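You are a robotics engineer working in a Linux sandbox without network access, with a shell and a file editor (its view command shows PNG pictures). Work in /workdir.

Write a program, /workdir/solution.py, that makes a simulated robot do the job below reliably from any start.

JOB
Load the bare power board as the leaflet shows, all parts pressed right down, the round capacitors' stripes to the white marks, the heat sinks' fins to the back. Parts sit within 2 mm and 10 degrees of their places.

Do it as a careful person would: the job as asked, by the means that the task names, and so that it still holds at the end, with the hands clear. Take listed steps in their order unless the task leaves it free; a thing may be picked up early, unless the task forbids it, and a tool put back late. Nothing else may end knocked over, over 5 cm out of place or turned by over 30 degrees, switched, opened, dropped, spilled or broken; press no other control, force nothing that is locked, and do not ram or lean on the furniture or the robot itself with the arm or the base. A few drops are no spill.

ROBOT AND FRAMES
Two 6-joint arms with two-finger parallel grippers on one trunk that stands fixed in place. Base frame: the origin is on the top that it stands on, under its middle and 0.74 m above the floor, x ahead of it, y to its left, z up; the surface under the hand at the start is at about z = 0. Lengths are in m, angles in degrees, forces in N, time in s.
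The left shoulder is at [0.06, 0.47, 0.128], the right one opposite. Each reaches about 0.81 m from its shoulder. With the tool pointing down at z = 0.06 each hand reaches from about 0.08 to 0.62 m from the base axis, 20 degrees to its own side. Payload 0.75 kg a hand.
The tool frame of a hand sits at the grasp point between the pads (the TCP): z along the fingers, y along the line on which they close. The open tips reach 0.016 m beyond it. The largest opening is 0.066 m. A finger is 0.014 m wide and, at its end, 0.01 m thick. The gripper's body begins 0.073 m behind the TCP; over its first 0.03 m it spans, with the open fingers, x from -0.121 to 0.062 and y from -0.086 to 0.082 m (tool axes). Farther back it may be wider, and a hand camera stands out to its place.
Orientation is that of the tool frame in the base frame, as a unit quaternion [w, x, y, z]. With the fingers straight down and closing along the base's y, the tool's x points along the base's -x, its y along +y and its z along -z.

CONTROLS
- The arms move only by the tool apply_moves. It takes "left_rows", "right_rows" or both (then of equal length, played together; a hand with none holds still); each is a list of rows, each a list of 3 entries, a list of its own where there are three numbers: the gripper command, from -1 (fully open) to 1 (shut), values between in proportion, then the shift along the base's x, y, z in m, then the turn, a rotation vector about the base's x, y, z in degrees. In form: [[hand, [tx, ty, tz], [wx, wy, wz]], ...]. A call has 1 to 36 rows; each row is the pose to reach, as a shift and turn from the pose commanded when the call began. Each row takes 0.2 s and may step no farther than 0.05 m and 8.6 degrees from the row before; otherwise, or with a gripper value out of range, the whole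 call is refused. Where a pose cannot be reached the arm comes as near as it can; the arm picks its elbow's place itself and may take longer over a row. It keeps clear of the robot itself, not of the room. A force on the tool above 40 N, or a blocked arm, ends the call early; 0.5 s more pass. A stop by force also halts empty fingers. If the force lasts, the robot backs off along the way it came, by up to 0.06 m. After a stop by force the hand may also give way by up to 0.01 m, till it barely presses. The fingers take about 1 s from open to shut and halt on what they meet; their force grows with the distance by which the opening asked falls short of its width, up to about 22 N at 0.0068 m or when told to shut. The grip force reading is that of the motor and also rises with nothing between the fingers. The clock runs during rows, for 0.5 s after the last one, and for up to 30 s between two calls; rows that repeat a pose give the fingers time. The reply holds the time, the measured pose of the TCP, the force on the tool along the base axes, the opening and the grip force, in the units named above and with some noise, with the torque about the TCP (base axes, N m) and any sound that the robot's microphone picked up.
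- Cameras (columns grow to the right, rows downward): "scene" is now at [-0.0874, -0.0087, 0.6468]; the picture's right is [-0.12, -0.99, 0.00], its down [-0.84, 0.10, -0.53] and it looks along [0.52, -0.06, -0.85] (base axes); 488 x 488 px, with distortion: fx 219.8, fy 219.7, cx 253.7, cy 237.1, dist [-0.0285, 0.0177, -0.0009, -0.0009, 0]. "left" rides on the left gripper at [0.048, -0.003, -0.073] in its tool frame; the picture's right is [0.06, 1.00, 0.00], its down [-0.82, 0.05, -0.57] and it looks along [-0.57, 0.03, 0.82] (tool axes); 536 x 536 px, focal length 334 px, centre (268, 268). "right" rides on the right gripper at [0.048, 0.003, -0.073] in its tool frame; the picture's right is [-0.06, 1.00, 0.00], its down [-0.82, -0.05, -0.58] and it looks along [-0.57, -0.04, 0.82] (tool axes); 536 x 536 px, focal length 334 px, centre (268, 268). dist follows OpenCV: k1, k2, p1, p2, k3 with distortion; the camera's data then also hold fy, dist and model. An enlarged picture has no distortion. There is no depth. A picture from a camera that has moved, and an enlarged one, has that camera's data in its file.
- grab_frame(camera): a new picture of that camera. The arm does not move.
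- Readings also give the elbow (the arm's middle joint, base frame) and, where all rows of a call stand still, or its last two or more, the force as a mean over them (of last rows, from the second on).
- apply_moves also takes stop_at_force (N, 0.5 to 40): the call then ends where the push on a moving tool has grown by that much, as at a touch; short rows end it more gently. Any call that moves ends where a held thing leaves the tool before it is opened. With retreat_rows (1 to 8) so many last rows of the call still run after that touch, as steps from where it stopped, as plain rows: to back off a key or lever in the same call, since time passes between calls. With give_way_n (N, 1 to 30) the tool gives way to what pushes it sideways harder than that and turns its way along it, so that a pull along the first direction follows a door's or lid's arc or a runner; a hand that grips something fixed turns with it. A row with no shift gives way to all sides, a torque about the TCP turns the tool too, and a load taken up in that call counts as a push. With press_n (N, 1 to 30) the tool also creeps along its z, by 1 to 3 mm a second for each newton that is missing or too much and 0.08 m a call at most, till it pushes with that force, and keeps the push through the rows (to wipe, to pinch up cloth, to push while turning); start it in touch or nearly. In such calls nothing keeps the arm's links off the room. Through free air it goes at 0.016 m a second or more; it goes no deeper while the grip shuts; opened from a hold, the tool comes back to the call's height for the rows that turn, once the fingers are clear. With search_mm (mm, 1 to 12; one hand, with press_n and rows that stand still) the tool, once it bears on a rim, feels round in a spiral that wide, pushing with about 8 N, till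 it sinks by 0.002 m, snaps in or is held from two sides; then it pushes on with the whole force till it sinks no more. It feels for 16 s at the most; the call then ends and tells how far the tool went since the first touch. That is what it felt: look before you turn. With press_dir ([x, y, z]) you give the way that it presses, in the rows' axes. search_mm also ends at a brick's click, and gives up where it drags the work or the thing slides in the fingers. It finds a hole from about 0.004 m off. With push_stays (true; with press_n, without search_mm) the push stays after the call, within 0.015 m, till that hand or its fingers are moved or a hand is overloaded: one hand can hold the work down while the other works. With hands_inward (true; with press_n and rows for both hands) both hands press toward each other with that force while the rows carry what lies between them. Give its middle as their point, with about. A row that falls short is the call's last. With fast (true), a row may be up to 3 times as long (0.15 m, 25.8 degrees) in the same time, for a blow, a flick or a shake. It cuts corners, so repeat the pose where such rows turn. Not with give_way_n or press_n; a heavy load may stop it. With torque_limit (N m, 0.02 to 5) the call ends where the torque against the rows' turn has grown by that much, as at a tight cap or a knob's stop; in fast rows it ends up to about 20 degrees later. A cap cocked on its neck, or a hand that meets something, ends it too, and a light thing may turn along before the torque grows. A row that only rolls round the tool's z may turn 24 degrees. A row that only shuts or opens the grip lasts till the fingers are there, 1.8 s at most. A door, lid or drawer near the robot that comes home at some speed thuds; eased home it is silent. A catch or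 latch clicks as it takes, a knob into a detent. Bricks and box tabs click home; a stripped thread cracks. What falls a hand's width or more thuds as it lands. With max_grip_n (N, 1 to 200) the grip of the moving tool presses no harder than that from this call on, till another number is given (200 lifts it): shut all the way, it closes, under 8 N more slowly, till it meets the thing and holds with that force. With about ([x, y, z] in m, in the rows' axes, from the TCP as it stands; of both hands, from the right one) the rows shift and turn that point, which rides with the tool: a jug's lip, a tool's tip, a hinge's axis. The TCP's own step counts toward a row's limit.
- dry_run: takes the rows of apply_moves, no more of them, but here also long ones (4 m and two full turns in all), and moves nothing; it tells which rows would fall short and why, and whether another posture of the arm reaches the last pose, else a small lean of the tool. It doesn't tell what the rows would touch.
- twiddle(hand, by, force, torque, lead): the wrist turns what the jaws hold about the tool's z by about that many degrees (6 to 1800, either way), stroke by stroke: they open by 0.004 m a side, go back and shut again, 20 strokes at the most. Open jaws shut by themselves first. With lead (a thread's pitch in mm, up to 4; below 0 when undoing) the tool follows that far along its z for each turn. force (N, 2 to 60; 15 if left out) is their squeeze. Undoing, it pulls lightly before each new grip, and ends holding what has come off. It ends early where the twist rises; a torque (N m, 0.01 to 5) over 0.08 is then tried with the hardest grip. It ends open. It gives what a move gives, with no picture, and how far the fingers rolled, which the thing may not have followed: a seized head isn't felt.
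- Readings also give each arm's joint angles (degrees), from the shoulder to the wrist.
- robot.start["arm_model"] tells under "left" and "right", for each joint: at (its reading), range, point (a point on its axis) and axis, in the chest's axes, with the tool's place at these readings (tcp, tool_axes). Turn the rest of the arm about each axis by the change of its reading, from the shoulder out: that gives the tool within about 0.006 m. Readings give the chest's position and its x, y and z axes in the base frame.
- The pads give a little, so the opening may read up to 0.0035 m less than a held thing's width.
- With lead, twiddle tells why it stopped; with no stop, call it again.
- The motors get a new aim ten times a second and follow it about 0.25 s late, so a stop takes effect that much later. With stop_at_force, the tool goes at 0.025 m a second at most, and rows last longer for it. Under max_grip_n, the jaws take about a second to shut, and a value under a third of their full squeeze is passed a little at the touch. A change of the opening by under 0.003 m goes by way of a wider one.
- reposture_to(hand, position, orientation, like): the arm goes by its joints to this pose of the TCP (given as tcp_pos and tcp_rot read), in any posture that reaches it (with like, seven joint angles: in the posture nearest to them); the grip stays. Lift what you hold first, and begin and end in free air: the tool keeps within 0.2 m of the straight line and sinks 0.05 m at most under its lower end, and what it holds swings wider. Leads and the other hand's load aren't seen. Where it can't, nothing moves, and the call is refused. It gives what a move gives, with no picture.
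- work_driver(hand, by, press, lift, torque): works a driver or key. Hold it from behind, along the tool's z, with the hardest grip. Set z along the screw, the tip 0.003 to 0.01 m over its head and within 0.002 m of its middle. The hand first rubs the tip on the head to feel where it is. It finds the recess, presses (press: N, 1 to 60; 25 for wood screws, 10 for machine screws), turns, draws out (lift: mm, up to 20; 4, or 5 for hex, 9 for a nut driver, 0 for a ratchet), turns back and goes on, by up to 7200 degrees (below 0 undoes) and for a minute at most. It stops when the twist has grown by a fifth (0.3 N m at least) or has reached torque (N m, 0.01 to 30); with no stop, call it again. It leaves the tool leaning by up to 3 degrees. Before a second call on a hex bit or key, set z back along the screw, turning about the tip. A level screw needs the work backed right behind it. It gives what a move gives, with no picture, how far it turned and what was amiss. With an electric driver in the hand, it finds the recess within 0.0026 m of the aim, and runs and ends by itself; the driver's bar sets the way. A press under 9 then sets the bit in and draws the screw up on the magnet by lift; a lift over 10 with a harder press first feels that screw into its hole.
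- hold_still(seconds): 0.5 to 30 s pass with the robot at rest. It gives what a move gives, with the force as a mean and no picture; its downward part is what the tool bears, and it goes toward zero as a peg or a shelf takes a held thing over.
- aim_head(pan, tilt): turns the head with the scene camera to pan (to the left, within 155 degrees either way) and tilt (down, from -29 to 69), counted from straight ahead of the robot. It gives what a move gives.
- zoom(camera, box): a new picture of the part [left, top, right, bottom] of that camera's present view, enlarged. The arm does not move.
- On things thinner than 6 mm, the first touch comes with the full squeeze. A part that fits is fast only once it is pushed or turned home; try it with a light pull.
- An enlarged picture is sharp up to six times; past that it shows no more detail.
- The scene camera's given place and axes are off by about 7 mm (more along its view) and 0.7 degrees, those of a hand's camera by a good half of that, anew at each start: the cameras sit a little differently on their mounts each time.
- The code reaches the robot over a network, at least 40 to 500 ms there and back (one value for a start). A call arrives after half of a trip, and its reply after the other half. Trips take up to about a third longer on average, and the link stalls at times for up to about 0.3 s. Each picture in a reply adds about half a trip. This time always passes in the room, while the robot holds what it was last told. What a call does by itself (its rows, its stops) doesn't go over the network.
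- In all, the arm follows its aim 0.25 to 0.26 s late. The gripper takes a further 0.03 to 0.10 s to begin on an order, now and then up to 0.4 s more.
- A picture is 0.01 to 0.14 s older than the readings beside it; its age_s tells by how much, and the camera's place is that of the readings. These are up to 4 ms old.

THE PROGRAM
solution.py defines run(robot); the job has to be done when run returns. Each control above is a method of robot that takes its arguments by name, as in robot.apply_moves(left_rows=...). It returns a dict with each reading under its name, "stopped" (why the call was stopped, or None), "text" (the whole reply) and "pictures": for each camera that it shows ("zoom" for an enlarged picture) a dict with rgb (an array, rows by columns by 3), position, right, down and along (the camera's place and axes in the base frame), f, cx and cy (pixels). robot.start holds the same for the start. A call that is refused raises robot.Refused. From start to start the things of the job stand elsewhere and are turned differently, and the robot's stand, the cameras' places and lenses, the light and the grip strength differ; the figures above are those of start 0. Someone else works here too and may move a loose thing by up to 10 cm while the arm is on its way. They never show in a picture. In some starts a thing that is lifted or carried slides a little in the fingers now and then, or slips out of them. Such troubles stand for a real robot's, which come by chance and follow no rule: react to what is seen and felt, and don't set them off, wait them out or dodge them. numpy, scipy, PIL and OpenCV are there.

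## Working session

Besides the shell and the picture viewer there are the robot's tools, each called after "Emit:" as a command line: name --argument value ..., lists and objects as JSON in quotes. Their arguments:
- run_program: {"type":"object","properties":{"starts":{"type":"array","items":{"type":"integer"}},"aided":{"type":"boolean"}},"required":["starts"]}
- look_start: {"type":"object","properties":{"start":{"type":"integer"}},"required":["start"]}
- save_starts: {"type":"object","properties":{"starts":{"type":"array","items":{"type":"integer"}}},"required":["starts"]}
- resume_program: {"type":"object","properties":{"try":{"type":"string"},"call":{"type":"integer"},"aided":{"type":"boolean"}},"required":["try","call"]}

Start 0 reads:
time: 0.0
left_tcp_pos: [0.3464, 0.0674, 0.2257]
left_tcp_rot: [-0.005, 0.002, 1.0, 0.007]
left_contact_force: [1.3, 0.4, 0.9]
left_wrist_torque: [-0.01, 0.01, -0.01]
left_gripper_width: 0.0661
left_grip_force: 0.1
left_joint angles: [54.5, 31.2, 0.0, 45.0, 0.1, 104.8, 54.3]
left_elbow: [0.1767, 0.302, 0.3543]
right_tcp_pos: [0.2842, -0.2116, 0.3202]
right_tcp_rot: [-0.004, -0.002, 1.0, -0.005]
right_contact_force: [-0.4, -0.3, -0.4]
right_wrist_torque: [0.0, 0.02, 0.0]
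right_gripper_width: 0.066
right_grip_force: 0.0
right_joint angles: [49.1, 0.0, 0.0, 72.2, 0.0, 108.6, 48.9]
right_elbow: [0.0983, -0.4255, 0.4274]
chest position: [0.0, -0.0001, 0.1279]
chest axes: [[1.0, 0.0004, 0.0], [-0.0004, 1.0, 0.0], [0.0, 0.0, 1.0]]
head pan, tilt: [-6.8, 58.1]
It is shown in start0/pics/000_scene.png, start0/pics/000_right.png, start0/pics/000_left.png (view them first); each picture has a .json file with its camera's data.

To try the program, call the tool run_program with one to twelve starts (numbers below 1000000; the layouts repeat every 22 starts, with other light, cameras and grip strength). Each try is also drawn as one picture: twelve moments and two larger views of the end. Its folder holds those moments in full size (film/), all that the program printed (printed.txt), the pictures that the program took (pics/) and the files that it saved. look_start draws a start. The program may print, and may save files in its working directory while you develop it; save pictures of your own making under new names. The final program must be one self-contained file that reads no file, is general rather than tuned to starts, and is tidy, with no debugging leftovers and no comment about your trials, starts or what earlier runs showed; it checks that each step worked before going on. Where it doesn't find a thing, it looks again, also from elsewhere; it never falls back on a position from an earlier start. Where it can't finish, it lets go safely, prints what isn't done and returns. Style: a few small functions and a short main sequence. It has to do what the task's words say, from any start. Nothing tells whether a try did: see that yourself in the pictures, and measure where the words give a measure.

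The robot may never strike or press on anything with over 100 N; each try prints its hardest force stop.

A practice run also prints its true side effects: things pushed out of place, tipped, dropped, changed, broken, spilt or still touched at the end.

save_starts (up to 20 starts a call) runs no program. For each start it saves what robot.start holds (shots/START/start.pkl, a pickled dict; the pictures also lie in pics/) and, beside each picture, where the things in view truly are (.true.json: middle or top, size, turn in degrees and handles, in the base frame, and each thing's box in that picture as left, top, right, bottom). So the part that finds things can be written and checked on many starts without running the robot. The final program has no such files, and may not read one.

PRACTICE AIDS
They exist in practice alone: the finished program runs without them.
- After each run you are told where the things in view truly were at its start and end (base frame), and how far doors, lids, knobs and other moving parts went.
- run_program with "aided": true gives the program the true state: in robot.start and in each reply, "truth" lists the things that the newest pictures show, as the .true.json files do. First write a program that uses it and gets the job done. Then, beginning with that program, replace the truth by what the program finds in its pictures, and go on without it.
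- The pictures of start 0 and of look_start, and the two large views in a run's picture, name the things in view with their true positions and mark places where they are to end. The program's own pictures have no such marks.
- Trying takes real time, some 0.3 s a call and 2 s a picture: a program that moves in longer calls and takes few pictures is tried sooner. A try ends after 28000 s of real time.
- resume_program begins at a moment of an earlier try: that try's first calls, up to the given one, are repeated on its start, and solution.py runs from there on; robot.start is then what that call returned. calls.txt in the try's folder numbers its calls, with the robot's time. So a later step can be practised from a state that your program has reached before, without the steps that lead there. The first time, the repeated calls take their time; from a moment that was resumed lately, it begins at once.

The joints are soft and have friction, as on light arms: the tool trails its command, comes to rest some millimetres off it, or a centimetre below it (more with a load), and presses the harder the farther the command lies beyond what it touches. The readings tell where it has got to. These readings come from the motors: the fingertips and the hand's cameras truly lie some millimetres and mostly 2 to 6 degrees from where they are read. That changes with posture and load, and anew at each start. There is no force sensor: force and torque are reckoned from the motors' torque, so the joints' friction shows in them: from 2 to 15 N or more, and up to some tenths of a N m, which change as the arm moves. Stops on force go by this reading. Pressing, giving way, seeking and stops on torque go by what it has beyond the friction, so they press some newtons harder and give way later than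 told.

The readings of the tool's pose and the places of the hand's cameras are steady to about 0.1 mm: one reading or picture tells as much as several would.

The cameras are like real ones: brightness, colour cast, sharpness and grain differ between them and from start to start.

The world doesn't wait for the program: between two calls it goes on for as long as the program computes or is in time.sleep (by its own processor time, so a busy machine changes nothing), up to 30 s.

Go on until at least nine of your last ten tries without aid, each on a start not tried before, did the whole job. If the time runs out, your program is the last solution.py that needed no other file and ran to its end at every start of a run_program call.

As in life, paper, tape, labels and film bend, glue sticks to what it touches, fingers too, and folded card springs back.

```bash
cd /workdir; ls -laR . | head -60; cat start0/pics/*.json; nproc; free -g; python3 -c "import cv2, scipy, numpy; print(cv2.__version__, scipy.__version__, numpy.__version__)"
```

```text
.:
total 16
drwxr-xr-x  4 agent agent 4096 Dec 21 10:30 .
drwxr-xr-x 22 root  root  4096 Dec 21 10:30 ..
drwxr-xr-x  2 agent agent 4096 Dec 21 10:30 pics
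drwxr-xr-x  3 agent agent 4096 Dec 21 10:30 start0

./pics:
total 8
drwxr-xr-x 2 agent agent 4096 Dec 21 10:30 .
drwxr-xr-x 4 agent agent 4096 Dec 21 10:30 ..

./start0:
total 12
drwxr-xr-x 3 agent agent 4096 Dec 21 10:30 .
drwxr-xr-x 4 agent agent 4096 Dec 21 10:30 ..
drwxr-xr-x 2 agent agent 4096 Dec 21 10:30 pics

./start0/pics:
total 1060
drwxr-xr-x 2 agent agent   4096 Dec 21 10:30 .
drwxr-xr-x 3 agent agent   4096 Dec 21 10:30 ..
-rw-r--r-- 1 agent agent    197 Jan  1  1970 000_left.json
-rw-r--r-- 1 agent agent 367069 Jan  1  1970 000_left.png
-rw-r--r-- 1 agent agent    200 Jan  1  1970 000_right.json
-rw-r--r-- 1 agent agent 364344 Jan  1  1970 000_right.png
-rw-r--r-- 1 agent agent    280 Jan  1  1970 000_scene.json
-rw-r--r-- 1 agent agent 330621 Jan  1  1970 000_scene.png
{"position": [0.2995, 0.0638, 0.2981], "right": [-0.056, 0.9983, 0.0144], "down": [0.8228, 0.0379, 0.5671], "along": [0.5657, 0.0435, -0.8235], "f": 333.5, "cx": 268.0, "cy": 268.0, "age_s": 0.099}{"position": [0.2363, -0.2077, 0.394], "right": [0.0565, 0.9983, -0.0115], "down": [0.8212, -0.0398, 0.5693], "along": [0.5679, -0.0417, -0.8221], "f": 333.5, "cx": 268.0, "cy": 268.0, "age_s": 0.078}{"position": [-0.0874, -0.0087, 0.6468], "right": [-0.1188, -0.9929, 0.0], "down": [-0.8432, 0.1009, -0.528], "along": [0.5243, -0.0627, -0.8492], "f": 219.8, "cx": 253.7, "cy": 237.1, "fy": 219.7, "dist": [-0.0285, 0.0177, -0.0009, -0.0009, 0], "model": "radial", "age_s": 0.089}2
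               total        used        free      shared  buff/cache   available
Mem:               3           0           3           0           0           3
Swap:              0           0           0
4.12.0 1.16.1 2.3.5
```

View /workdir/start0/pics/000_scene.png

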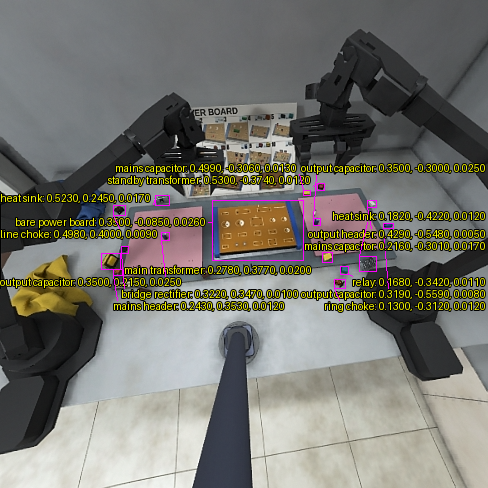

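View /workdir/start0/pics/000_left.png

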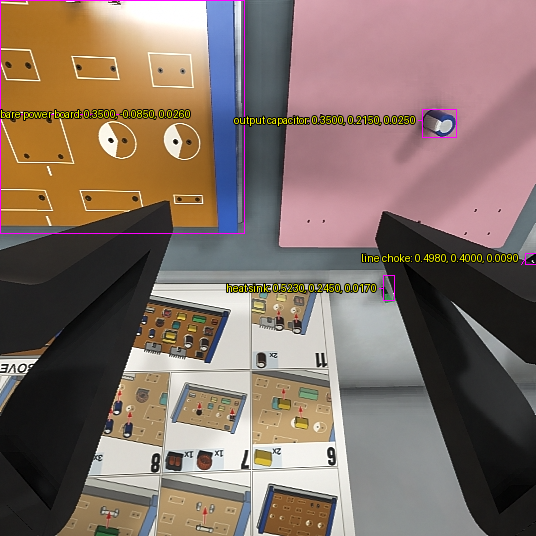

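View /workdir/start0/pics/000_right.png

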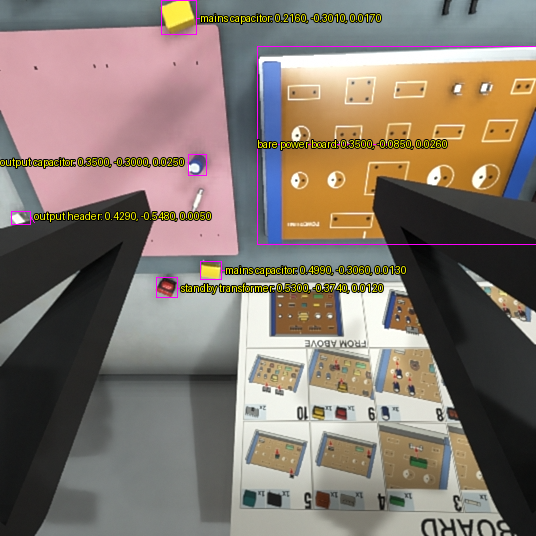

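Emit:
save_starts --starts '[0,1,2,3,4,5,6,7,8,9,10,11,12,13,14,15,16,17,18,19]'

```text
shots/0: start.pkl, pics/000_scene.true.json, pics/000_right.true.json, pics/000_left.true.json
shots/1: start.pkl, pics/000_scene.true.json, pics/000_right.true.json, pics/000_left.true.json
shots/2: start.pkl, pics/000_scene.true.json, pics/000_right.true.json, pics/000_left.true.json
shots/3: start.pkl, pics/000_scene.true.json, pics/000_right.true.json, pics/000_left.true.json
shots/4: start.pkl, pics/000_scene.true.json, pics/000_right.true.json, pics/000_left.true.json
shots/5: start.pkl, pics/000_scene.true.json, pics/000_right.true.json, pics/000_left.true.json
shots/6: start.pkl, pics/000_scene.true.json, pics/000_right.true.json, pics/000_left.true.json
shots/7: start.pkl, pics/000_scene.true.json, pics/000_right.true.json, pics/000_left.true.json
shots/8: start.pkl, pics/000_scene.true.json, pics/000_right.true.json, pics/000_left.true.json
shots/9: start.pkl, pics/000_scene.true.json, pics/000_right.true.json, pics/000_left.true.json
shots/10: start.pkl, pics/000_scene.true.json, pics/000_right.true.json, pics/000_left.true.json
shots/11: start.pkl, pics/000_scene.true.json, pics/000_right.true.json, pics/000_left.true.json
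shots/12: start.pkl, pics/000_scene.true.json, pics/000_right.true.json, pics/000_left.true.json
shots/13: start.pkl, pics/000_scene.true.json, pics/000_right.true.json, pics/000_left.true.json
shots/14: start.pkl, pics/000_scene.true.json, pics/000_right.true.json, pics/000_left.true.json
shots/15: start.pkl, pics/000_scene.true.json, pics/000_right.true.json, pics/000_left.true.json
shots/16: start.pkl, pics/000_scene.true.json, pics/000_right.true.json, pics/000_left.true.json
shots/17: start.pkl, pics/000_scene.true.json, pics/000_right.true.json, pics/000_left.true.json
shots/18: start.pkl, pics/000_scene.true.json, pics/000_right.true.json, pics/000_left.true.json
shots/19: start.pkl, pics/000_scene.true.json, pics/000_right.true.json, pics/000_left.true.json
```

Emit:
look_start --start 1

```text
time: 0.0
left_tcp_pos: [0.2753, 0.0865, 0.2722]
left_tcp_rot: [-0.003, 0.003, 1.0, 0.007]
left_contact_force: [0.4, -1.1, -0.6]
left_wrist_torque: [-0.02, -0.01, -0.01]
left_gripper_width: 0.0662
left_grip_force: 0.1
left_joint angles: [60.7, 18.9, 0.0, 55.8, 0.0, 106.2, 60.4]
left_elbow: [0.1381, 0.3352, 0.3907]
right_tcp_pos: [0.3119, -0.1655, 0.2773]
right_tcp_rot: [-0.005, -0.003, 1.0, -0.006]
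right_contact_force: [0.3, 0.2, -1.0]
right_wrist_torque: [0.03, 0.01, 0.0]
right_gripper_width: 0.0661
right_grip_force: 0.0
right_joint angles: [50.4, 8.8, 0.0, 69.4, 0.0, 102.7, 50.0]
right_elbow: [0.1266, -0.3906, 0.4155]
chest position: [-0.0001, 0.0001, 0.1279]
chest axes: [[1.0, 0.0004, 0.0], [-0.0004, 1.0, 0.0], [0.0, 0.0, 1.0]]
pictures: runs/002_start1/pics/000_scene.png, runs/002_start1/pics/000_right.png, runs/002_start1/pics/000_left.png
```

```bash
cd /workdir; ls shots/0 shots/0/pics; cat shots/0/pics/000_scene.true.json | python3 -m json.tool --compact; python3 -c "
import pickle,pprint
s=pickle.load(open('shots/0/start.pkl','rb'))
for k,v in s.items():
    if k=='pictures':
        for c,p in v.items(): print(c,{a:(b if a!='rgb' else b.shape) for a,b in p.items()})
    else: print(k,':',v)
"
```

```text
shots/0:
pics
start.pkl

shots/0/pics:
000_left.json
000_left.png
000_left.true.json
000_right.json
000_right.png
000_right.true.json
000_scene.json
000_scene.png
000_scene.true.json
{"time_s":0.0,"things":[{"name":"bare power board","centre":[0.35,-0.085,0.026],"size":[0.29,0.2,0.038],"yaw":-90.0,"tilt":0,"foot_top_z":[0.007,0.046],"box":[212,200,303,260]},{"name":"main transformer","centre":[0.278,0.377,0.02],"size":[0.04,0.034,0.035],"yaw":163.0,"tilt":16,"foot_top_z":[-0.001,0.042],"box":[101,253,120,269]},{"name":"standby transformer","centre":[0.53,-0.374,0.012],"size":[0.024,0.02,0.025],"yaw":-120.0,"tilt":0,"foot_top_z":[0.0,0.025],"box":[317,183,324,190]},{"name":"output capacitor","centre":[0.35,-0.3,0.025],"size":[0.016,0.016,0.03],"yaw":-90.0,"tilt":0,"foot_top_z":[0.01,0.04],"box":[313,218,320,225]},{"name":"output capacitor","centre":[0.319,-0.559,0.008],"size":[0.016,0.016,0.03],"yaw":-6.0,"tilt":90,"foot_top_z":[-0.002,0.018],"box":[383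,223,393,228]},{"name":"output capacitor","centre":[0.35,0.215,0.025],"size":[0.016,0.016,0.03],"yaw":-90.0,"tilt":0,"foot_top_z":[0.01,0.04],"box":[161,232,169,240]},{"name":"line choke","centre":[0.498,0.4,0.009],"size":[0.026,0.018,0.03],"yaw":140.0,"tilt":92,"foot_top_z":[-0.001,0.018],"box":[113,205,125,215]},{"name":"ring choke","centre":[0.13,-0.312,0.012],"size":[0.024,0.014,0.032],"yaw":-128.0,"tilt":86,"foot_top_z":[-0.001,0.025],"box":[334,279,345,288]},{"name":"mains capacitor","centre":[0.499,-0.306,0.013],"size":[0.026,0.011,0.024],"yaw":78.0,"tilt":90,"foot_top_z":[0.007,0.018],"box":[303,190,310,195]},{"name":"mains capacitor","centre":[0.216,-0.301,0.017],"size":[0.026,0.011,0.024],"yaw":-74.0,"tilt":65,"foot_top_z":[0.005,0.028],"box":[322,252,332,262]},{"name":"relay","centre":[0.168,-0.342,0.011],"size":[0.02,0.016,0.022],"yaw":64.0,"tilt":0,"foot_top_z":[0.0,0.022],"box":[340,266,348,274]},{"name":"bridge rectifier","centre":[0.322,0.347,0.01],"size":[0.022,0.006,0.024],"yaw":91.0,"tilt":90,"foot_top_z":[0.007,0.013],"box":[121,246,128,253]},{"name":"mains header","centre":[0.243,0.353,0.012],"size":[0.016,0.01,0.018],"yaw":75.0,"tilt":90,"foot_top_z":[0.007,0.017],"box":[113,269,122,275]},{"name":"output header","centre":[0.429,-0.548,0.005],"size":[0.028,0.01,0.018],"yaw":-160.0,"tilt":90,"foot_top_z":[0.0,0.01],"box":[367,200,376,207]},{"name":"heat sink","centre":[0.523,0.245,0.017],"size":[0.046,0.016,0.035],"yaw":97.0,"tilt":180,"foot_top_z":[0.0,0.035],"box":[155,195,169,205]},{"name":"heat sink","centre":[0.182,-0.422,0.012],"size":[0.046,0.016,0.035],"yaw":-72.0,"tilt":122,"foot_top_z":[-0.004,0.028],"box":[359,256,376,271]}]}
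stopped : None
text : time: 0.0
left_tcp_pos: [0.3464, 0.0674, 0.2257]
left_tcp_rot: [-0.005, 0.002, 1.0, 0.007]
left_contact_force: [1.3, 0.4, 0.9]
left_wrist_torque: [-0.01, 0.01, -0.01]
left_gripper_width: 0.0661
left_grip_force: 0.1
left_joint angles: [54.5, 31.2, 0.0, 45.0, 0.1, 104.8, 54.3]
left_elbow: [0.1767, 0.302, 0.3543]
right_tcp_pos: [0.2842, -0.2116, 0.3202]
right_tcp_rot: [-0.004, -0.002, 1.0, -0.005]
right_contact_force: [-0.4, -0.3, -0.4]
right_wrist_torque: [0.0, 0.02, 0.0]
right_gripper_width: 0.066
right_grip_force: 0.0
right_joint angles: [49.1, 0.0, 0.0, 72.2, 0.0, 108.6, 48.9]
right_elbow: [0.0983, -0.4255, 0.4274]
chest position: [0.0, -0.0001, 0.1279]
chest axes: [[1.0, 0.0004, 0.0], [-0.0004, 1.0, 0.0], [0.0, 0.0, 1.0]]
head pan, tilt: [-6.8, 58.1]
time : 0.0
left_tcp_pos : [0.3464, 0.0674, 0.2257]
left_tcp_rot : [-0.005, 0.002, 1.0, 0.007]
left_contact_force : [1.3, 0.4, 0.9]
left_wrist_torque : [-0.01, 0.01, -0.01]
left_gripper_width : 0.0661
left_grip_force : 0.1
left_joint angles : [54.5, 31.2, 0.0, 45.0, 0.1, 104.8, 54.3]
left_elbow : [0.1767, 0.302, 0.3543]
right_tcp_pos : [0.2842, -0.2116, 0.3202]
right_tcp_rot : [-0.004, -0.002, 1.0, -0.005]
right_contact_force : [-0.4, -0.3, -0.4]
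right_wrist_torque : [0.0, 0.02, 0.0]
right_gripper_width : 0.066
right_grip_force : 0.0
right_joint angles : [49.1, 0.0, 0.0, 72.2, 0.0, 108.6, 48.9]
right_elbow : [0.0983, -0.4255, 0.4274]
chest position : [0.0, -0.0001, 0.1279]
chest axes : [[1.0, 0.0004, 0.0], [-0.0004, 1.0, 0.0], [0.0, 0.0, 1.0]]
head pan, tilt : [-6.8, 58.1]
scene {'position': array([-0.0874, -0.0087,  0.6468]), 'right': array([-0.1188, -0.9929,  0.    ]), 'down': array([-0.8432,  0.1009, -0.528 ]), 'along': array([ 0.5243, -0.0627, -0.8492]), 'f': 219.8, 'cx': 253.7, 'cy': 237.1, 'fy': 219.7, 'dist': array([-0.0285,  0.0177, -0.0009, -0.0009,  0.    ]), 'model': 'radial', 'age_s': 0.089, 'rgb': (488, 488, 3)}
right {'position': array([ 0.2363, -0.2077,  0.394 ]), 'right': array([ 0.0565,  0.9983, -0.0115]), 'down': array([ 0.8212, -0.0398,  0.5693]), 'along': array([ 0.5679, -0.0417, -0.8221]), 'f': 333.5, 'cx': 268.0, 'cy': 268.0, 'age_s': 0.078, 'rgb': (536, 536, 3)}
left {'position': array([0.2995, 0.0638, 0.2981]), 'right': array([-0.056 ,  0.9983,  0.0144]), 'down': array([0.8228, 0.0379, 0.5671]), 'along': array([ 0.5657,  0.0435, -0.8235]), 'f': 333.5, 'cx': 268.0, 'cy': 268.0, 'age_s': 0.099, 'rgb': (536, 536, 3)}
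arm_model : {'left': {'at': [54.55, 31.16, 0.0, 45.03, 0.1, 104.84, 54.28], 'range': [[-175.0, 175.0], [-104.0, 70.0], [0.0, 0.0], [2.0, 178.0], [-175.0, 175.0], [-105.0, 126.0], [-175.0, 175.0]], 'point': [[0.06, 0.47, -0.048], [0.06, 0.47, 0.0], [0.06, 0.47, 0.0], [0.1796, 0.3021, 0.226], [0.2922, 0.1438, 0.2737], [0.3486, 0.0647, 0.2976], [0.3473, 0.0662, 0.1928]], 'axis': [[0.0, 0.0, -1.0], [0.8146, 0.58, 0.0], [0.0, 0.0, 0.0], [0.8146, 0.58, 0.0], [-0.5633, 0.7911, -0.2387], [0.8148, 0.5797, -0.0016], [0.0118, -0.0137, 0.9998]], 'slides': [False, False, False, False, False, False, False], 'tcp': [0.3463, 0.0675, 0.0978], 'tool_axes': [[-0.9999, 0.0042, 0.0111], [0.0043, 0.9999, 0.0137], [-0.011, 0.0137, -0.9998]]}, 'right': {'at': [49.13, -0.04, 0.0, 72.23, -0.04, 108.63, 48.9], 'range': [[-175.0, 175.0], [-104.0, 70.0], [0.0, 0.0], [2.0, 178.0], [-175.0, 175.0], [-105.0, 126.0], [-175.0, 175.0]], 'point': [[0.06, -0.47, -0.048], [0.06, -0.47, 0.0], [0.06, -0.47, 0.0], [0.0988, -0.4251, 0.3001], [0.2234, -0.2812, 0.3613], [0.2857, -0.2092, 0.3919], [0.2848, -0.2103, 0.2871]], 'axis': [[0.0, 0.0, 1.0], [-0.7562, 0.6544, 0.0], [0.0, 0.0, 0.0], [-0.7562, 0.6544, 0.0], [0.623, 0.7199, 0.3059], [-0.756, 0.6546, -0.0007], [-0.0088, -0.0112, -0.9999]], 'slides': [False, False, False, False, False, False, False], 'tcp': [0.284, -0.2114, 0.1921], 'tool_axes': [[-1.0, -0.0029, 0.008], [-0.003, 0.9999, -0.0111], [-0.008, -0.0112, -0.9999]]}}
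```

View /workdir/runs/002_start1/pics/000_scene.png

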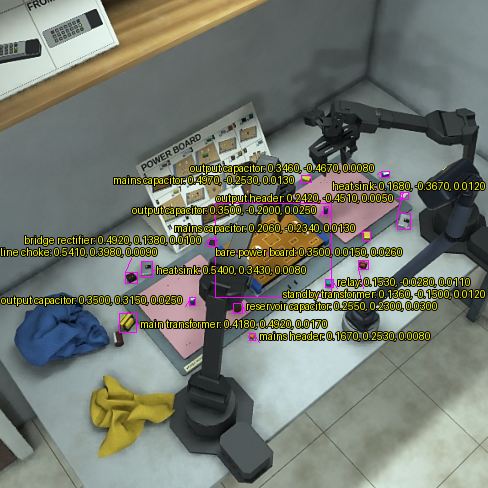

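```bash
cd /workdir; cat > /tmp/m.py <<'E'
import pickle,numpy as np,cv2,json
ims=[]
for i in range(20):
    s=pickle.load(open(f'shots/{i}/start.pkl','rb'))
    p=s['pictures']['scene']
    print(i,{a:(np.round(b,3).tolist() if a not in('rgb','model') else getattr(b,'shape',b)) for a,b in p.items() if a in('position','along','f','rgb','dist')}, s.get('head pan, tilt'), [ (s['pictures'][c]['rgb'].shape,s['pictures'][c]['f']) for c in ('left','right')])
    im=cv2.resize(p['rgb'][...,::-1],(488,488)).copy()
    cv2.putText(im,str(i),(5,25),0,1,(0,0,255),2)
    ims.append(im)
for k in range(2):
    a=ims[k*10:k*10+10]+[np.zeros_like(ims[0])]*2
    cv2.imwrite(f'/tmp/m{k}.png',np.vstack([np.hstack(a[r*4:r*4+4]) for r in range(3)]))
E
python3 /tmp/m.py
```

```text
0 {'position': [-0.087, -0.009, 0.647], 'along': [0.524, -0.063, -0.849], 'f': 219.8, 'dist': [-0.028, 0.018, -0.001, -0.001, 0.0], 'rgb': (488, 488, 3)} [-6.8, 58.1] [((536, 536, 3), 333.5), ((536, 536, 3), 333.5)]
1 {'position': [-0.516, 0.785, 1.576], 'along': [0.472, -0.398, -0.786], 'f': 647.4, 'dist': [-0.028, 0.018, -0.001, -0.001, 0.0], 'rgb': (488, 488, 3)} None [((536, 536, 3), 333.5), ((536, 536, 3), 333.5)]
2 {'position': [-0.296, -0.644, 1.139], 'along': [0.442, 0.428, -0.788], 'f': 647.4, 'dist': [-0.028, 0.018, -0.001, -0.001, 0.0], 'rgb': (488, 488, 3)} None [((536, 536, 3), 333.5), ((536, 536, 3), 333.5)]
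3 {'position': [0.014, 0.807, 0.728], 'along': [0.244, -0.741, -0.626], 'f': 485.8, 'dist': [-0.028, 0.018, -0.001, -0.001, 0.0], 'rgb': (488, 488, 3)} None [((536, 536, 3), 333.5), ((536, 536, 3), 333.5)]
4 {'position': [-0.439, 0.884, 0.972], 'along': [0.544, -0.55, -0.633], 'f': 584.6, 'dist': [-0.028, 0.018, -0.001, -0.001, 0.0], 'rgb': (488, 488, 3)} None [((536, 536, 3), 333.5), ((536, 536, 3), 333.5)]
5 {'position': [-0.13, -0.227, 1.386], 'along': [0.349, 0.156, -0.924], 'f': 563.4, 'dist': [-0.028, 0.018, -0.001, -0.001, 0.0], 'rgb': (488, 488, 3)} None [((536, 536, 3), 333.5), ((536, 536, 3), 333.5)]
6 {'position': [-0.268, -0.866, 0.462], 'along': [0.605, 0.679, -0.416], 'f': 455.1, 'dist': [-0.028, 0.018, -0.001, -0.001, 0.0], 'rgb': (488, 488, 3)} None [((536, 536, 3), 333.5), ((536, 536, 3), 333.5)]
7 {'position': [-0.029, -0.56, 0.919], 'along': [0.246, 0.539, -0.806], 'f': 433.1, 'dist': [-0.028, 0.018, -0.001, -0.001, 0.0], 'rgb': (488, 488, 3)} None [((536, 536, 3), 333.5), ((536, 536, 3), 333.5)]
8 {'position': [-0.122, -0.298, 1.422], 'along': [0.322, 0.182, -0.929], 'f': 616.3, 'dist': [-0.028, 0.018, -0.001, -0.001, 0.0], 'rgb': (488, 488, 3)} None [((536, 536, 3), 333.5), ((536, 536, 3), 333.5)]
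9 {'position': [0.078, -0.204, 1.122], 'along': [0.285, 0.167, -0.944], 'f': 467.4, 'dist': [-0.028, 0.018, -0.001, -0.001, 0.0], 'rgb': (488, 488, 3)} None [((536, 536, 3), 333.5), ((536, 536, 3), 333.5)]
10 {'position': [-0.253, -0.527, 1.269], 'along': [0.427, 0.378, -0.821], 'f': 643.3, 'dist': [-0.028, 0.018, -0.001, -0.001, 0.0], 'rgb': (488, 488, 3)} None [((536, 536, 3), 333.5), ((536, 536, 3), 333.5)]
11 {'position': [-0.567, 1.043, 0.724], 'along': [0.639, -0.617, -0.459], 'f': 630.2, 'dist': [-0.028, 0.018, -0.001, -0.001, 0.0], 'rgb': (488, 488, 3)} None [((536, 536, 3), 333.5), ((536, 536, 3), 333.5)]
12 {'position': [-0.441, 0.759, 1.222], 'along': [0.478, -0.428, -0.767], 'f': 547.8, 'dist': [-0.028, 0.018, -0.001, -0.001, 0.0], 'rgb': (488, 488, 3)} None [((536, 536, 3), 333.5), ((536, 536, 3), 333.5)]
13 {'position': [-0.17, 1.317, 0.586], 'along': [0.275, -0.884, -0.377], 'f': 635.0, 'dist': [-0.028, 0.018, -0.001, -0.001, 0.0], 'rgb': (488, 488, 3)} None [((536, 536, 3), 333.5), ((536, 536, 3), 333.5)]
14 {'position': [0.051, -0.392, 0.987], 'along': [0.243, 0.364, -0.899], 'f': 502.6, 'dist': [-0.028, 0.018, -0.001, -0.001, 0.0], 'rgb': (488, 488, 3)} None [((536, 536, 3), 333.5), ((536, 536, 3), 333.5)]
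15 {'position': [-0.2, 0.625, 1.236], 'along': [0.338, -0.385, -0.859], 'f': 620.5, 'dist': [-0.028, 0.018, -0.001, -0.001, 0.0], 'rgb': (488, 488, 3)} None [((536, 536, 3), 333.5), ((536, 536, 3), 333.5)]
16 {'position': [-0.128, -0.63, 1.266], 'along': [0.331, 0.42, -0.845], 'f': 643.7, 'dist': [-0.028, 0.018, -0.001, -0.001, 0.0], 'rgb': (488, 488, 3)} None [((536, 536, 3), 333.5), ((536, 536, 3), 333.5)]
17 {'position': [-0.116, 0.188, 1.448], 'along': [0.214, -0.119, -0.97], 'f': 512.4, 'dist': [-0.028, 0.018, -0.001, -0.001, 0.0], 'rgb': (488, 488, 3)} None [((536, 536, 3), 333.5), ((536, 536, 3), 333.5)]
18 {'position': [-0.072, 0.793, 0.819], 'along': [0.352, -0.583, -0.733], 'f': 536.7, 'dist': [-0.028, 0.018, -0.001, -0.001, 0.0], 'rgb': (488, 488, 3)} None [((536, 536, 3), 333.5), ((536, 536, 3), 333.5)]
19 {'position': [-0.056, 1.097, 0.882], 'along': [0.296, -0.736, -0.609], 'f': 647.4, 'dist': [-0.028, 0.018, -0.001, -0.001, 0.0], 'rgb': (488, 488, 3)} None [((536, 536, 3), 333.5), ((536, 536, 3), 333.5)]
```

View /tmp/m0.png

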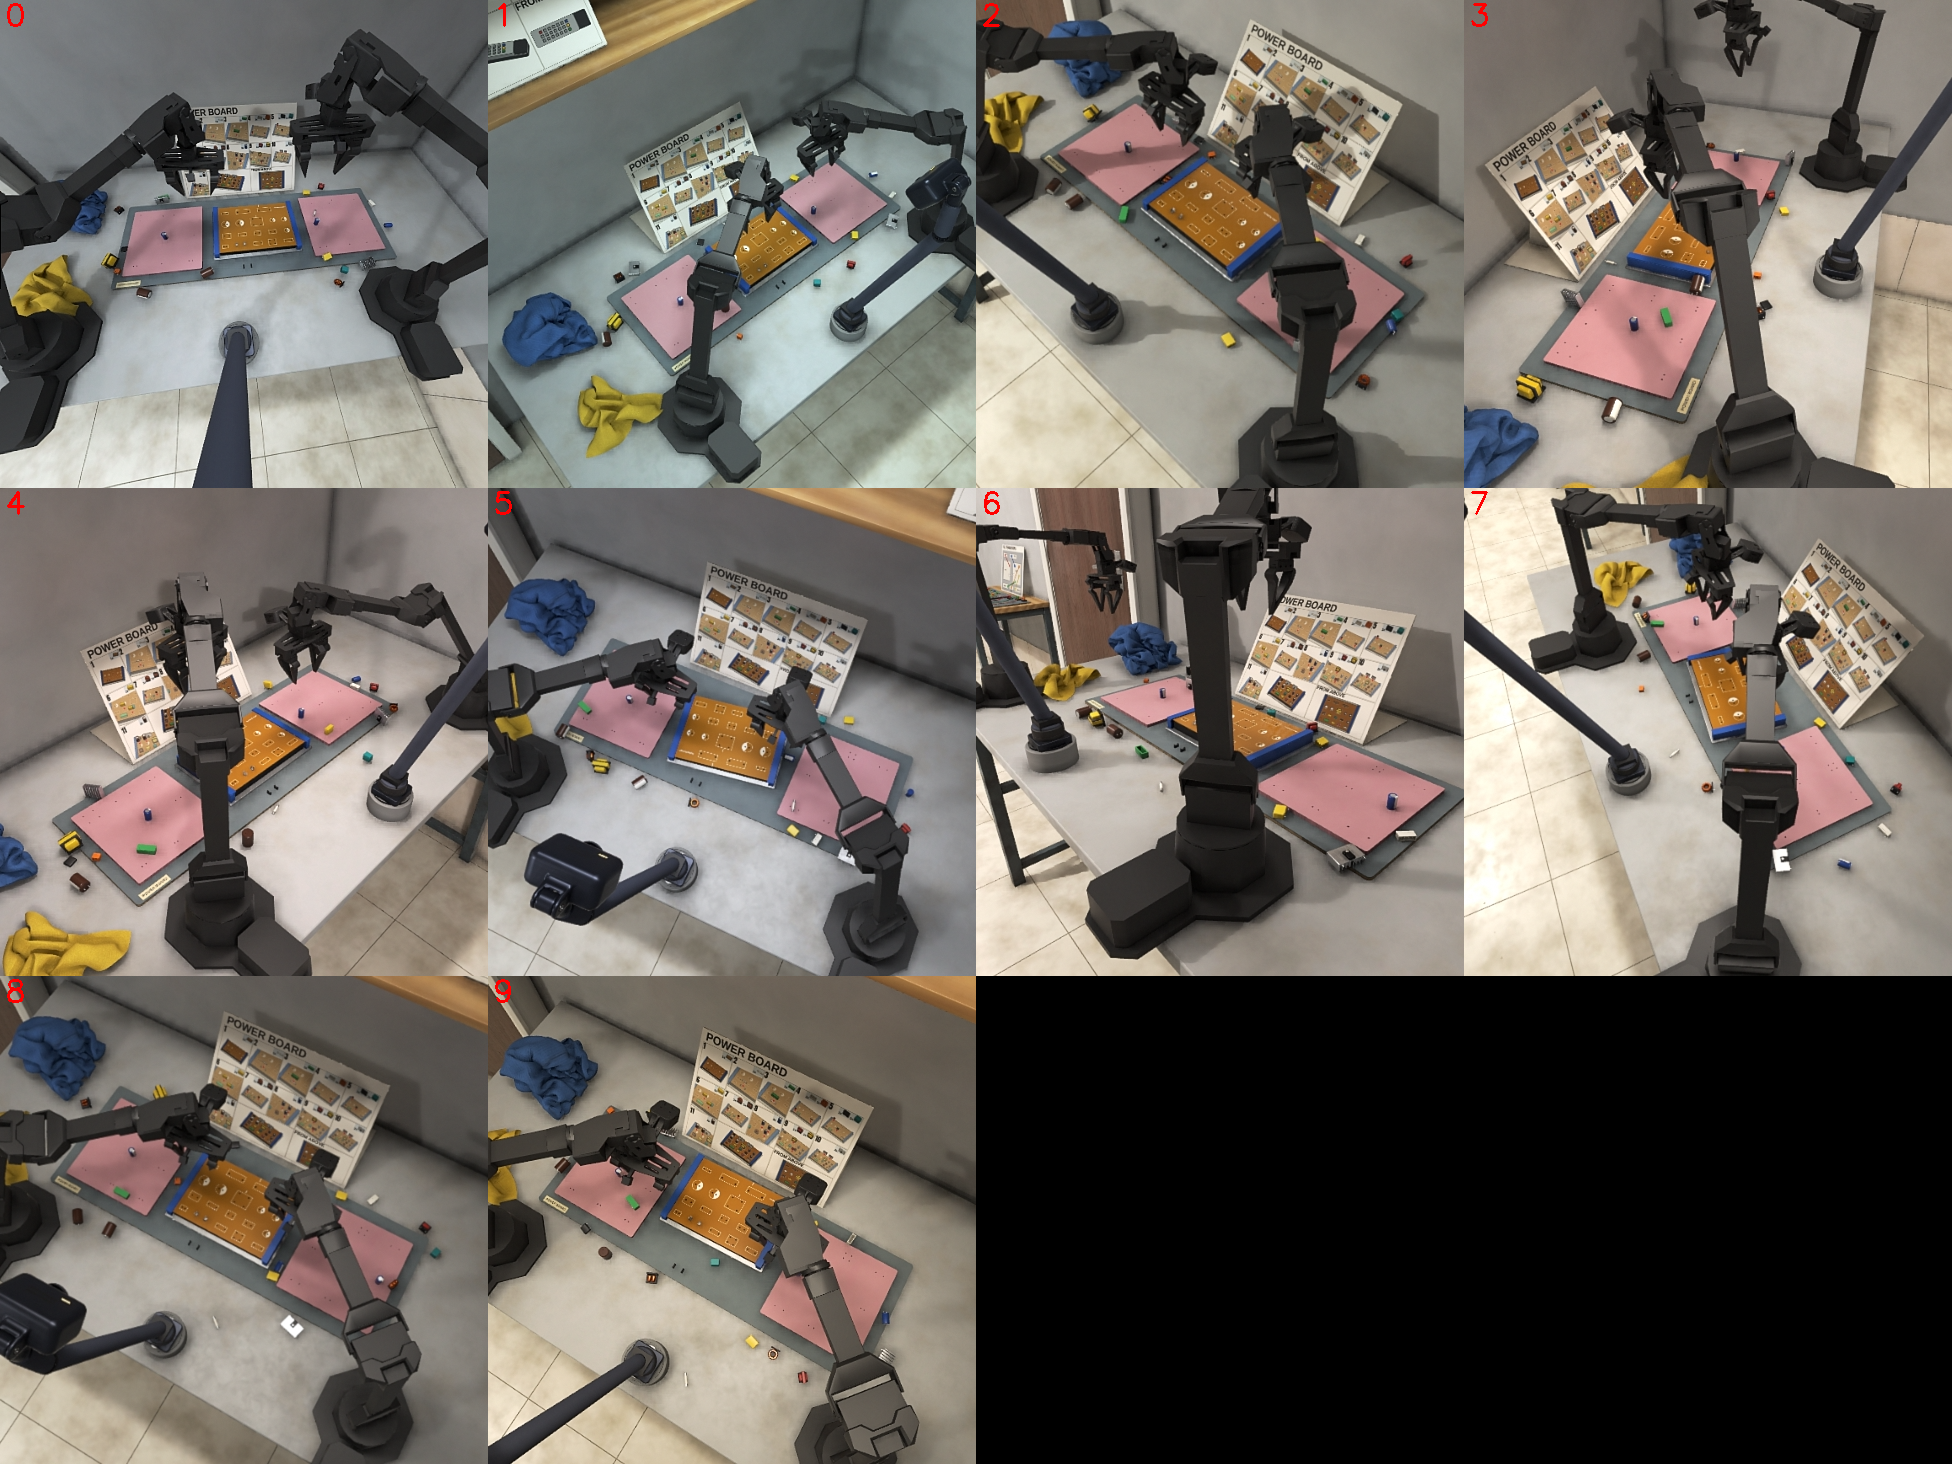

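```bash
cd /workdir; cat > /tmp/t.py <<'E'
import json,glob
for i in range(20):
    T={}
    for c in('scene','left','right'):
        for t in json.load(open(f'shots/{i}/pics/000_{c}.true.json'))['things']:
            T[(t['name'],tuple(t['centre']))]=t
    print('== start',i,len(T))
    if i<6:
      for k,t in sorted(T.items()):
        print('  ',t['name'],t['centre'],t['size'],t['yaw'],t['tilt'],t['foot_top_z'],{a:b for a,b in t.items() if a not in('name','centre','size','yaw','tilt','foot_top_z','box')})
    else:
      for k,t in sorted(T.items()):
        if 'board' in t['name']:print('  ',t['name'],t['centre'],t['size'],t['yaw'])
E
python3 /tmp/t.py
```

```text
== start 0 16
   bare power board [0.35, -0.085, 0.026] [0.29, 0.2, 0.038] -90.0 0 [0.007, 0.046] {}
   bridge rectifier [0.322, 0.347, 0.01] [0.022, 0.006, 0.024] 91.0 90 [0.007, 0.013] {}
   heat sink [0.182, -0.422, 0.012] [0.046, 0.016, 0.035] -72.0 122 [-0.004, 0.028] {}
   heat sink [0.523, 0.245, 0.017] [0.046, 0.016, 0.035] 97.0 180 [0.0, 0.035] {}
   line choke [0.498, 0.4, 0.009] [0.026, 0.018, 0.03] 140.0 92 [-0.001, 0.018] {}
   main transformer [0.278, 0.377, 0.02] [0.04, 0.034, 0.035] 163.0 16 [-0.001, 0.042] {}
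   mains capacitor [0.216, -0.301, 0.017] [0.026, 0.011, 0.024] -74.0 65 [0.005, 0.028] {}
   mains capacitor [0.499, -0.306, 0.013] [0.026, 0.011, 0.024] 78.0 90 [0.007, 0.018] {}
   mains header [0.243, 0.353, 0.012] [0.016, 0.01, 0.018] 75.0 90 [0.007, 0.017] {}
   output capacitor [0.319, -0.559, 0.008] [0.016, 0.016, 0.03] -6.0 90 [-0.002, 0.018] {}
   output capacitor [0.35, -0.3, 0.025] [0.016, 0.016, 0.03] -90.0 0 [0.01, 0.04] {}
   output capacitor [0.35, 0.215, 0.025] [0.016, 0.016, 0.03] -90.0 0 [0.01, 0.04] {}
   output header [0.429, -0.548, 0.005] [0.028, 0.01, 0.018] -160.0 90 [0.0, 0.01] {}
   relay [0.168, -0.342, 0.011] [0.02, 0.016, 0.022] 64.0 0 [0.0, 0.022] {}
   ring choke [0.13, -0.312, 0.012] [0.024, 0.014, 0.032] -128.0 86 [-0.001, 0.025] {}
   standby transformer [0.53, -0.374, 0.012] [0.024, 0.02, 0.025] -120.0 0 [0.0, 0.025] {}
== start 1 16
   bare power board [0.35, 0.015, 0.026] [0.29, 0.2, 0.038] -90.0 0 [0.007, 0.046] {}
   bridge rectifier [0.492, 0.138, 0.01] [0.022, 0.006, 0.024] -50.0 90 [0.007, 0.013] {}
   heat sink [0.168, -0.367, 0.012] [0.046, 0.016, 0.035] -60.0 82 [-0.001, 0.024] {}
   heat sink [0.54, 0.343, 0.008] [0.046, 0.016, 0.035] -35.0 90 [0.0, 0.016] {}
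   line choke [0.541, 0.398, 0.009] [0.026, 0.018, 0.03] -95.0 92 [-0.001, 0.018] {}
   main transformer [0.418, 0.492, 0.017] [0.04, 0.034, 0.035] 109.0 0 [0.0, 0.035] {}
   mains capacitor [0.206, -0.234, 0.013] [0.026, 0.011, 0.024] 135.0 90 [0.007, 0.018] {}
   mains capacitor [0.497, -0.253, 0.013] [0.026, 0.011, 0.024] -163.0 90 [0.007, 0.018] {}
   mains header [0.167, 0.253, 0.008] [0.016, 0.01, 0.018] 29.0 90 [0.0, 0.016] {}
   output capacitor [0.346, -0.467, 0.008] [0.016, 0.016, 0.03] 158.0 90 [-0.001, 0.017] {}
   output capacitor [0.35, -0.2, 0.025] [0.016, 0.016, 0.03] -90.0 0 [0.01, 0.04] {}
   output capacitor [0.35, 0.315, 0.025] [0.016, 0.016, 0.03] -90.0 0 [0.01, 0.04] {}
   output header [0.242, -0.451, 0.005] [0.028, 0.01, 0.018] 103.0 90 [0.0, 0.01] {}
   relay [0.153, -0.028, 0.011] [0.02, 0.016, 0.022] -135.0 0 [0.0, 0.022] {}
   reservoir capacitor [0.255, 0.23, 0.03] [0.025, 0.025, 0.04] -90.0 0 [0.01, 0.05] {}
   standby transformer [0.136, -0.15, 0.012] [0.024, 0.02, 0.025] 32.0 0 [0.0, 0.025] {}
== start 2 16
   bare power board [0.35, 0.015, 0.026] [0.29, 0.2, 0.038] -90.0 0 [0.007, 0.046] {}
   bridge rectifier [0.499, 0.221, 0.01] [0.022, 0.006, 0.024] -173.0 90 [0.007, 0.013] {}
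   heat sink [0.239, -0.324, 0.032] [0.046, 0.016, 0.035] 18.0 7 [0.011, 0.052] {}
   heat sink [0.521, 0.317, 0.013] [0.046, 0.016, 0.035] -144.0 96 [0.0, 0.027] {}
   line choke [0.348, 0.177, 0.016] [0.026, 0.018, 0.03] -172.0 92 [0.006, 0.025] {}
   main transformer [0.37, 0.48, 0.021] [0.04, 0.034, 0.035] -74.0 42 [-0.005, 0.048] {}
   mains capacitor [0.153, -0.217, 0.006] [0.026, 0.011, 0.024] 74.0 90 [0.0, 0.011] {}
   mains capacitor [0.445, -0.2, 0.022] [0.026, 0.011, 0.024] -90.0 0 [0.01, 0.034] {}
   mains header [0.48, 0.159, 0.012] [0.016, 0.01, 0.018] -29.0 90 [0.007, 0.017] {}
   output capacitor [0.35, -0.2, 0.025] [0.016, 0.016, 0.03] -90.0 0 [0.01, 0.04] {}
   output capacitor [0.35, 0.315, 0.025] [0.016, 0.016, 0.03] -90.0 0 [0.01, 0.04] {}
   output capacitor [0.392, -0.432, 0.015] [0.016, 0.016, 0.03] -71.0 90 [0.007, 0.023] {}
   output header [0.528, -0.254, 0.005] [0.028, 0.01, 0.018] -167.0 90 [0.0, 0.01] {}
   relay [0.419, -0.423, 0.015] [0.02, 0.016, 0.022] -110.0 90 [0.007, 0.023] {}
   ring choke [0.263, -0.46, 0.007] [0.024, 0.014, 0.032] -78.0 93 [-0.001, 0.014] {}
   standby transformer [0.547, -0.36, 0.012] [0.024, 0.02, 0.025] -9.0 0 [0.0, 0.025] {}
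== start 3 16
   bare power board [0.35, -0.035, 0.026] [0.29, 0.2, 0.038] -90.0 0 [0.007, 0.046] {}
   bridge rectifier [0.13, 0.116, 0.003] [0.022, 0.006, 0.024] 132.0 90 [0.0, 0.006] {}
   heat sink [0.197, -0.471, 0.022] [0.046, 0.016, 0.035] -101.0 8 [0.001, 0.042] {}
   heat sink [0.499, 0.236, 0.022] [0.046, 0.016, 0.035] -15.0 13 [0.0, 0.045] {}
   line choke [0.138, 0.149, 0.009] [0.026, 0.018, 0.03] 38.0 92 [-0.001, 0.018] {}
   main transformer [0.46, 0.443, 0.017] [0.04, 0.034, 0.035] -5.0 0 [0.0, 0.035] {}
   mains capacitor [0.165, -0.22, 0.006] [0.026, 0.011, 0.024] 118.0 90 [0.0, 0.011] {}
   mains capacitor [0.445, -0.25, 0.022] [0.026, 0.011, 0.024] -90.0 0 [0.01, 0.034] {}
   mains header [0.167, 0.033, 0.005] [0.016, 0.01, 0.018] 7.0 90 [0.0, 0.01] {}
   output capacitor [0.27, -0.188, 0.015] [0.016, 0.016, 0.03] 95.0 90 [0.006, 0.024] {}
   output capacitor [0.35, -0.42, 0.025] [0.016, 0.016, 0.03] -90.0 0 [0.01, 0.04] {}
   output capacitor [0.35, 0.265, 0.025] [0.016, 0.016, 0.03] -90.0 0 [0.01, 0.04] {}
   output header [0.353, -0.479, 0.012] [0.028, 0.01, 0.018] 41.0 90 [0.007, 0.017] {}
   relay [0.378, -0.197, 0.015] [0.02, 0.016, 0.022] -154.0 90 [0.007, 0.023] {}
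   ring choke [0.454, -0.492, 0.011] [0.024, 0.014, 0.032] 38.0 77 [-0.001, 0.023] {}
   standby transformer [0.209, -0.261, 0.019] [0.024, 0.02, 0.025] -144.0 0 [0.007, 0.032] {}
== start 4 16
   bare power board [0.35, 0.115, 0.026] [0.29, 0.2, 0.038] -90.0 0 [0.007, 0.046] {}
   bridge rectifier [0.382, 0.598, 0.003] [0.022, 0.006, 0.024] 105.0 90 [0.0, 0.006] {}
   heat sink [0.192, -0.246, 0.021] [0.046, 0.016, 0.035] 168.0 11 [-0.001, 0.042] {}
   heat sink [0.499, 0.454, 0.022] [0.046, 0.016, 0.035] 23.0 13 [0.0, 0.045] {}
   main transformer [0.409, 0.573, 0.02] [0.04, 0.034, 0.035] -104.0 16 [-0.002, 0.043] {}
   mains capacitor [0.255, -0.1, 0.022] [0.026, 0.011, 0.024] -90.0 0 [0.01, 0.034] {}
   mains capacitor [0.517, -0.149, 0.015] [0.026, 0.011, 0.024] -179.0 18 [0.0, 0.03] {}
   mains header [0.345, 0.553, 0.012] [0.016, 0.01, 0.018] -144.0 90 [0.007, 0.017] {}
   output capacitor [0.35, -0.1, 0.025] [0.016, 0.016, 0.03] -90.0 0 [0.01, 0.04] {}
   output capacitor [0.35, 0.415, 0.025] [0.016, 0.016, 0.03] -90.0 0 [0.01, 0.04] {}
   output capacitor [0.359, -0.359, 0.008] [0.016, 0.016, 0.03] -17.0 90 [-0.002, 0.018] {}
   output header [0.334, -0.321, 0.012] [0.028, 0.01, 0.018] -175.0 90 [0.007, 0.017] {}
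   relay [0.126, -0.094, 0.011] [0.02, 0.016, 0.022] -179.0 0 [0.0, 0.022] {}
   reservoir capacitor [0.153, 0.303, 0.02] [0.025, 0.025, 0.04] -106.0 180 [0.0, 0.04] {}
   ring choke [0.196, -0.314, 0.014] [0.024, 0.014, 0.032] 37.0 93 [0.006, 0.021] {}
   standby transformer [0.292, -0.358, 0.012] [0.024, 0.02, 0.025] -155.0 0 [0.0, 0.025] {}
== start 5 16
   bare power board [0.358, 0.022, 0.026] [0.29, 0.2, 0.038] 99.0 0 [0.007, 0.046] {}
   ceramic fuse [0.259, -0.196, 0.018] [0.03, 0.006, 0.006] -167.0 0 [0.015, 0.021] {}
   heat sink [0.199, -0.364, 0.015] [0.046, 0.016, 0.035] 89.0 90 [0.007, 0.023] {}
   line choke [0.171, 0.337, 0.013] [0.026, 0.018, 0.03] -173.0 90 [0.0, 0.026] {}
   main transformer [0.157, 0.294, 0.017] [0.04, 0.034, 0.035] -75.0 0 [0.0, 0.035] {}
   mains capacitor [0.204, -0.219, 0.013] [0.026, 0.011, 0.024] 70.0 90 [0.007, 0.018] {}
   mains capacitor [0.539, -0.244, 0.006] [0.026, 0.011, 0.024] 108.0 90 [0.0, 0.011] {}
   output capacitor [0.35, 0.315, 0.025] [0.016, 0.016, 0.03] -90.0 0 [0.01, 0.04] {}
   output capacitor [0.375, -0.142, 0.015] [0.016, 0.016, 0.03] -177.0 90 [0.004, 0.026] {}
   output capacitor [0.411, -0.452, 0.015] [0.016, 0.016, 0.03] 85.0 180 [0.0, 0.03] {}
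   output header [0.206, -0.277, 0.012] [0.028, 0.01, 0.018] -10.0 90 [0.007, 0.017] {}
   relay [0.506, -0.178, 0.018] [0.02, 0.016, 0.022] -90.0 0 [0.007, 0.029] {}
   reservoir capacitor [0.161, 0.184, 0.012] [0.025, 0.025, 0.04] -119.0 89 [-0.005, 0.03] {}
   reservoir capacitor [0.196, 0.435, 0.019] [0.025, 0.025, 0.04] -90.0 90 [0.006, 0.033] {}
   ring choke [0.167, 0.038, 0.007] [0.024, 0.014, 0.032] -168.0 93 [-0.001, 0.014] {}
   standby transformer [0.319, -0.47, 0.012] [0.024, 0.02, 0.025] 64.0 0 [0.0, 0.025] {}
== start 6 16
   bare power board [0.35, -0.185, 0.026] [0.29, 0.2, 0.038] -90.0
== start 7 16
   bare power board [0.335, 0.124, 0.026] [0.29, 0.2, 0.038] 80.0
== start 8 16
   bare power board [0.35, 0.015, 0.026] [0.29, 0.2, 0.038] -90.0
== start 9 16
   bare power board [0.403, 0.023, 0.026] [0.29, 0.2, 0.038] -88.0
== start 10 16
   bare power board [0.35, 0.015, 0.026] [0.29, 0.2, 0.038] -90.0
== start 11 16
   bare power board [0.35, 0.115, 0.026] [0.29, 0.2, 0.038] -90.0
== start 12 16
   bare power board [0.3, 0.165, 0.026] [0.29, 0.2, 0.038] -90.0
== start 13 16
   bare power board [0.3, 0.065, 0.026] [0.29, 0.2, 0.038] -90.0
== start 14 16
   bare power board [0.35, 0.115, 0.026] [0.29, 0.2, 0.038] -90.0
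== start 15 16
   bare power board [0.35, 0.065, 0.026] [0.29, 0.2, 0.038] -90.0
== start 16 16
   bare power board [0.35, 0.015, 0.026] [0.29, 0.2, 0.038] -90.0
== start 17 16
   bare power board [0.35, 0.015, 0.026] [0.29, 0.2, 0.038] -90.0
== start 18 16
   bare power board [0.341, 0.105, 0.026] [0.29, 0.2, 0.038] -90.0
== start 19 16
   bare power board [0.35, 0.015, 0.026] [0.29, 0.2, 0.038] -90.0
```

```bash
cd /workdir; cat > solution.py <<'E'
import numpy as np, time
def run(robot):
    s=robot.start
    print([m for m in dir(robot) if not m.startswith('_')])
    r=robot.apply_moves(left_rows=[[-1,[0,0.02*i,0],[0,0,0]] for i in range(1,11)],right_rows=[[-1,[0,-0.02*i,0],[0,0,0]] for i in range(1,11)])
    print(r['text']); print(r['pictures'].keys())
    r=robot.grab_frame(camera='scene')
    print(r['text'])
    for box in ([180,95,262,177],[230,95,312,177],[180,130,262,212],[230,130,312,212]):
        r=robot.zoom(camera='scene',box=box)
    print(r['text']); print({k:(v if k!='rgb' else v.shape) for k,v in r['pictures']['zoom'].items()})
E
```

```text
(no output)
```

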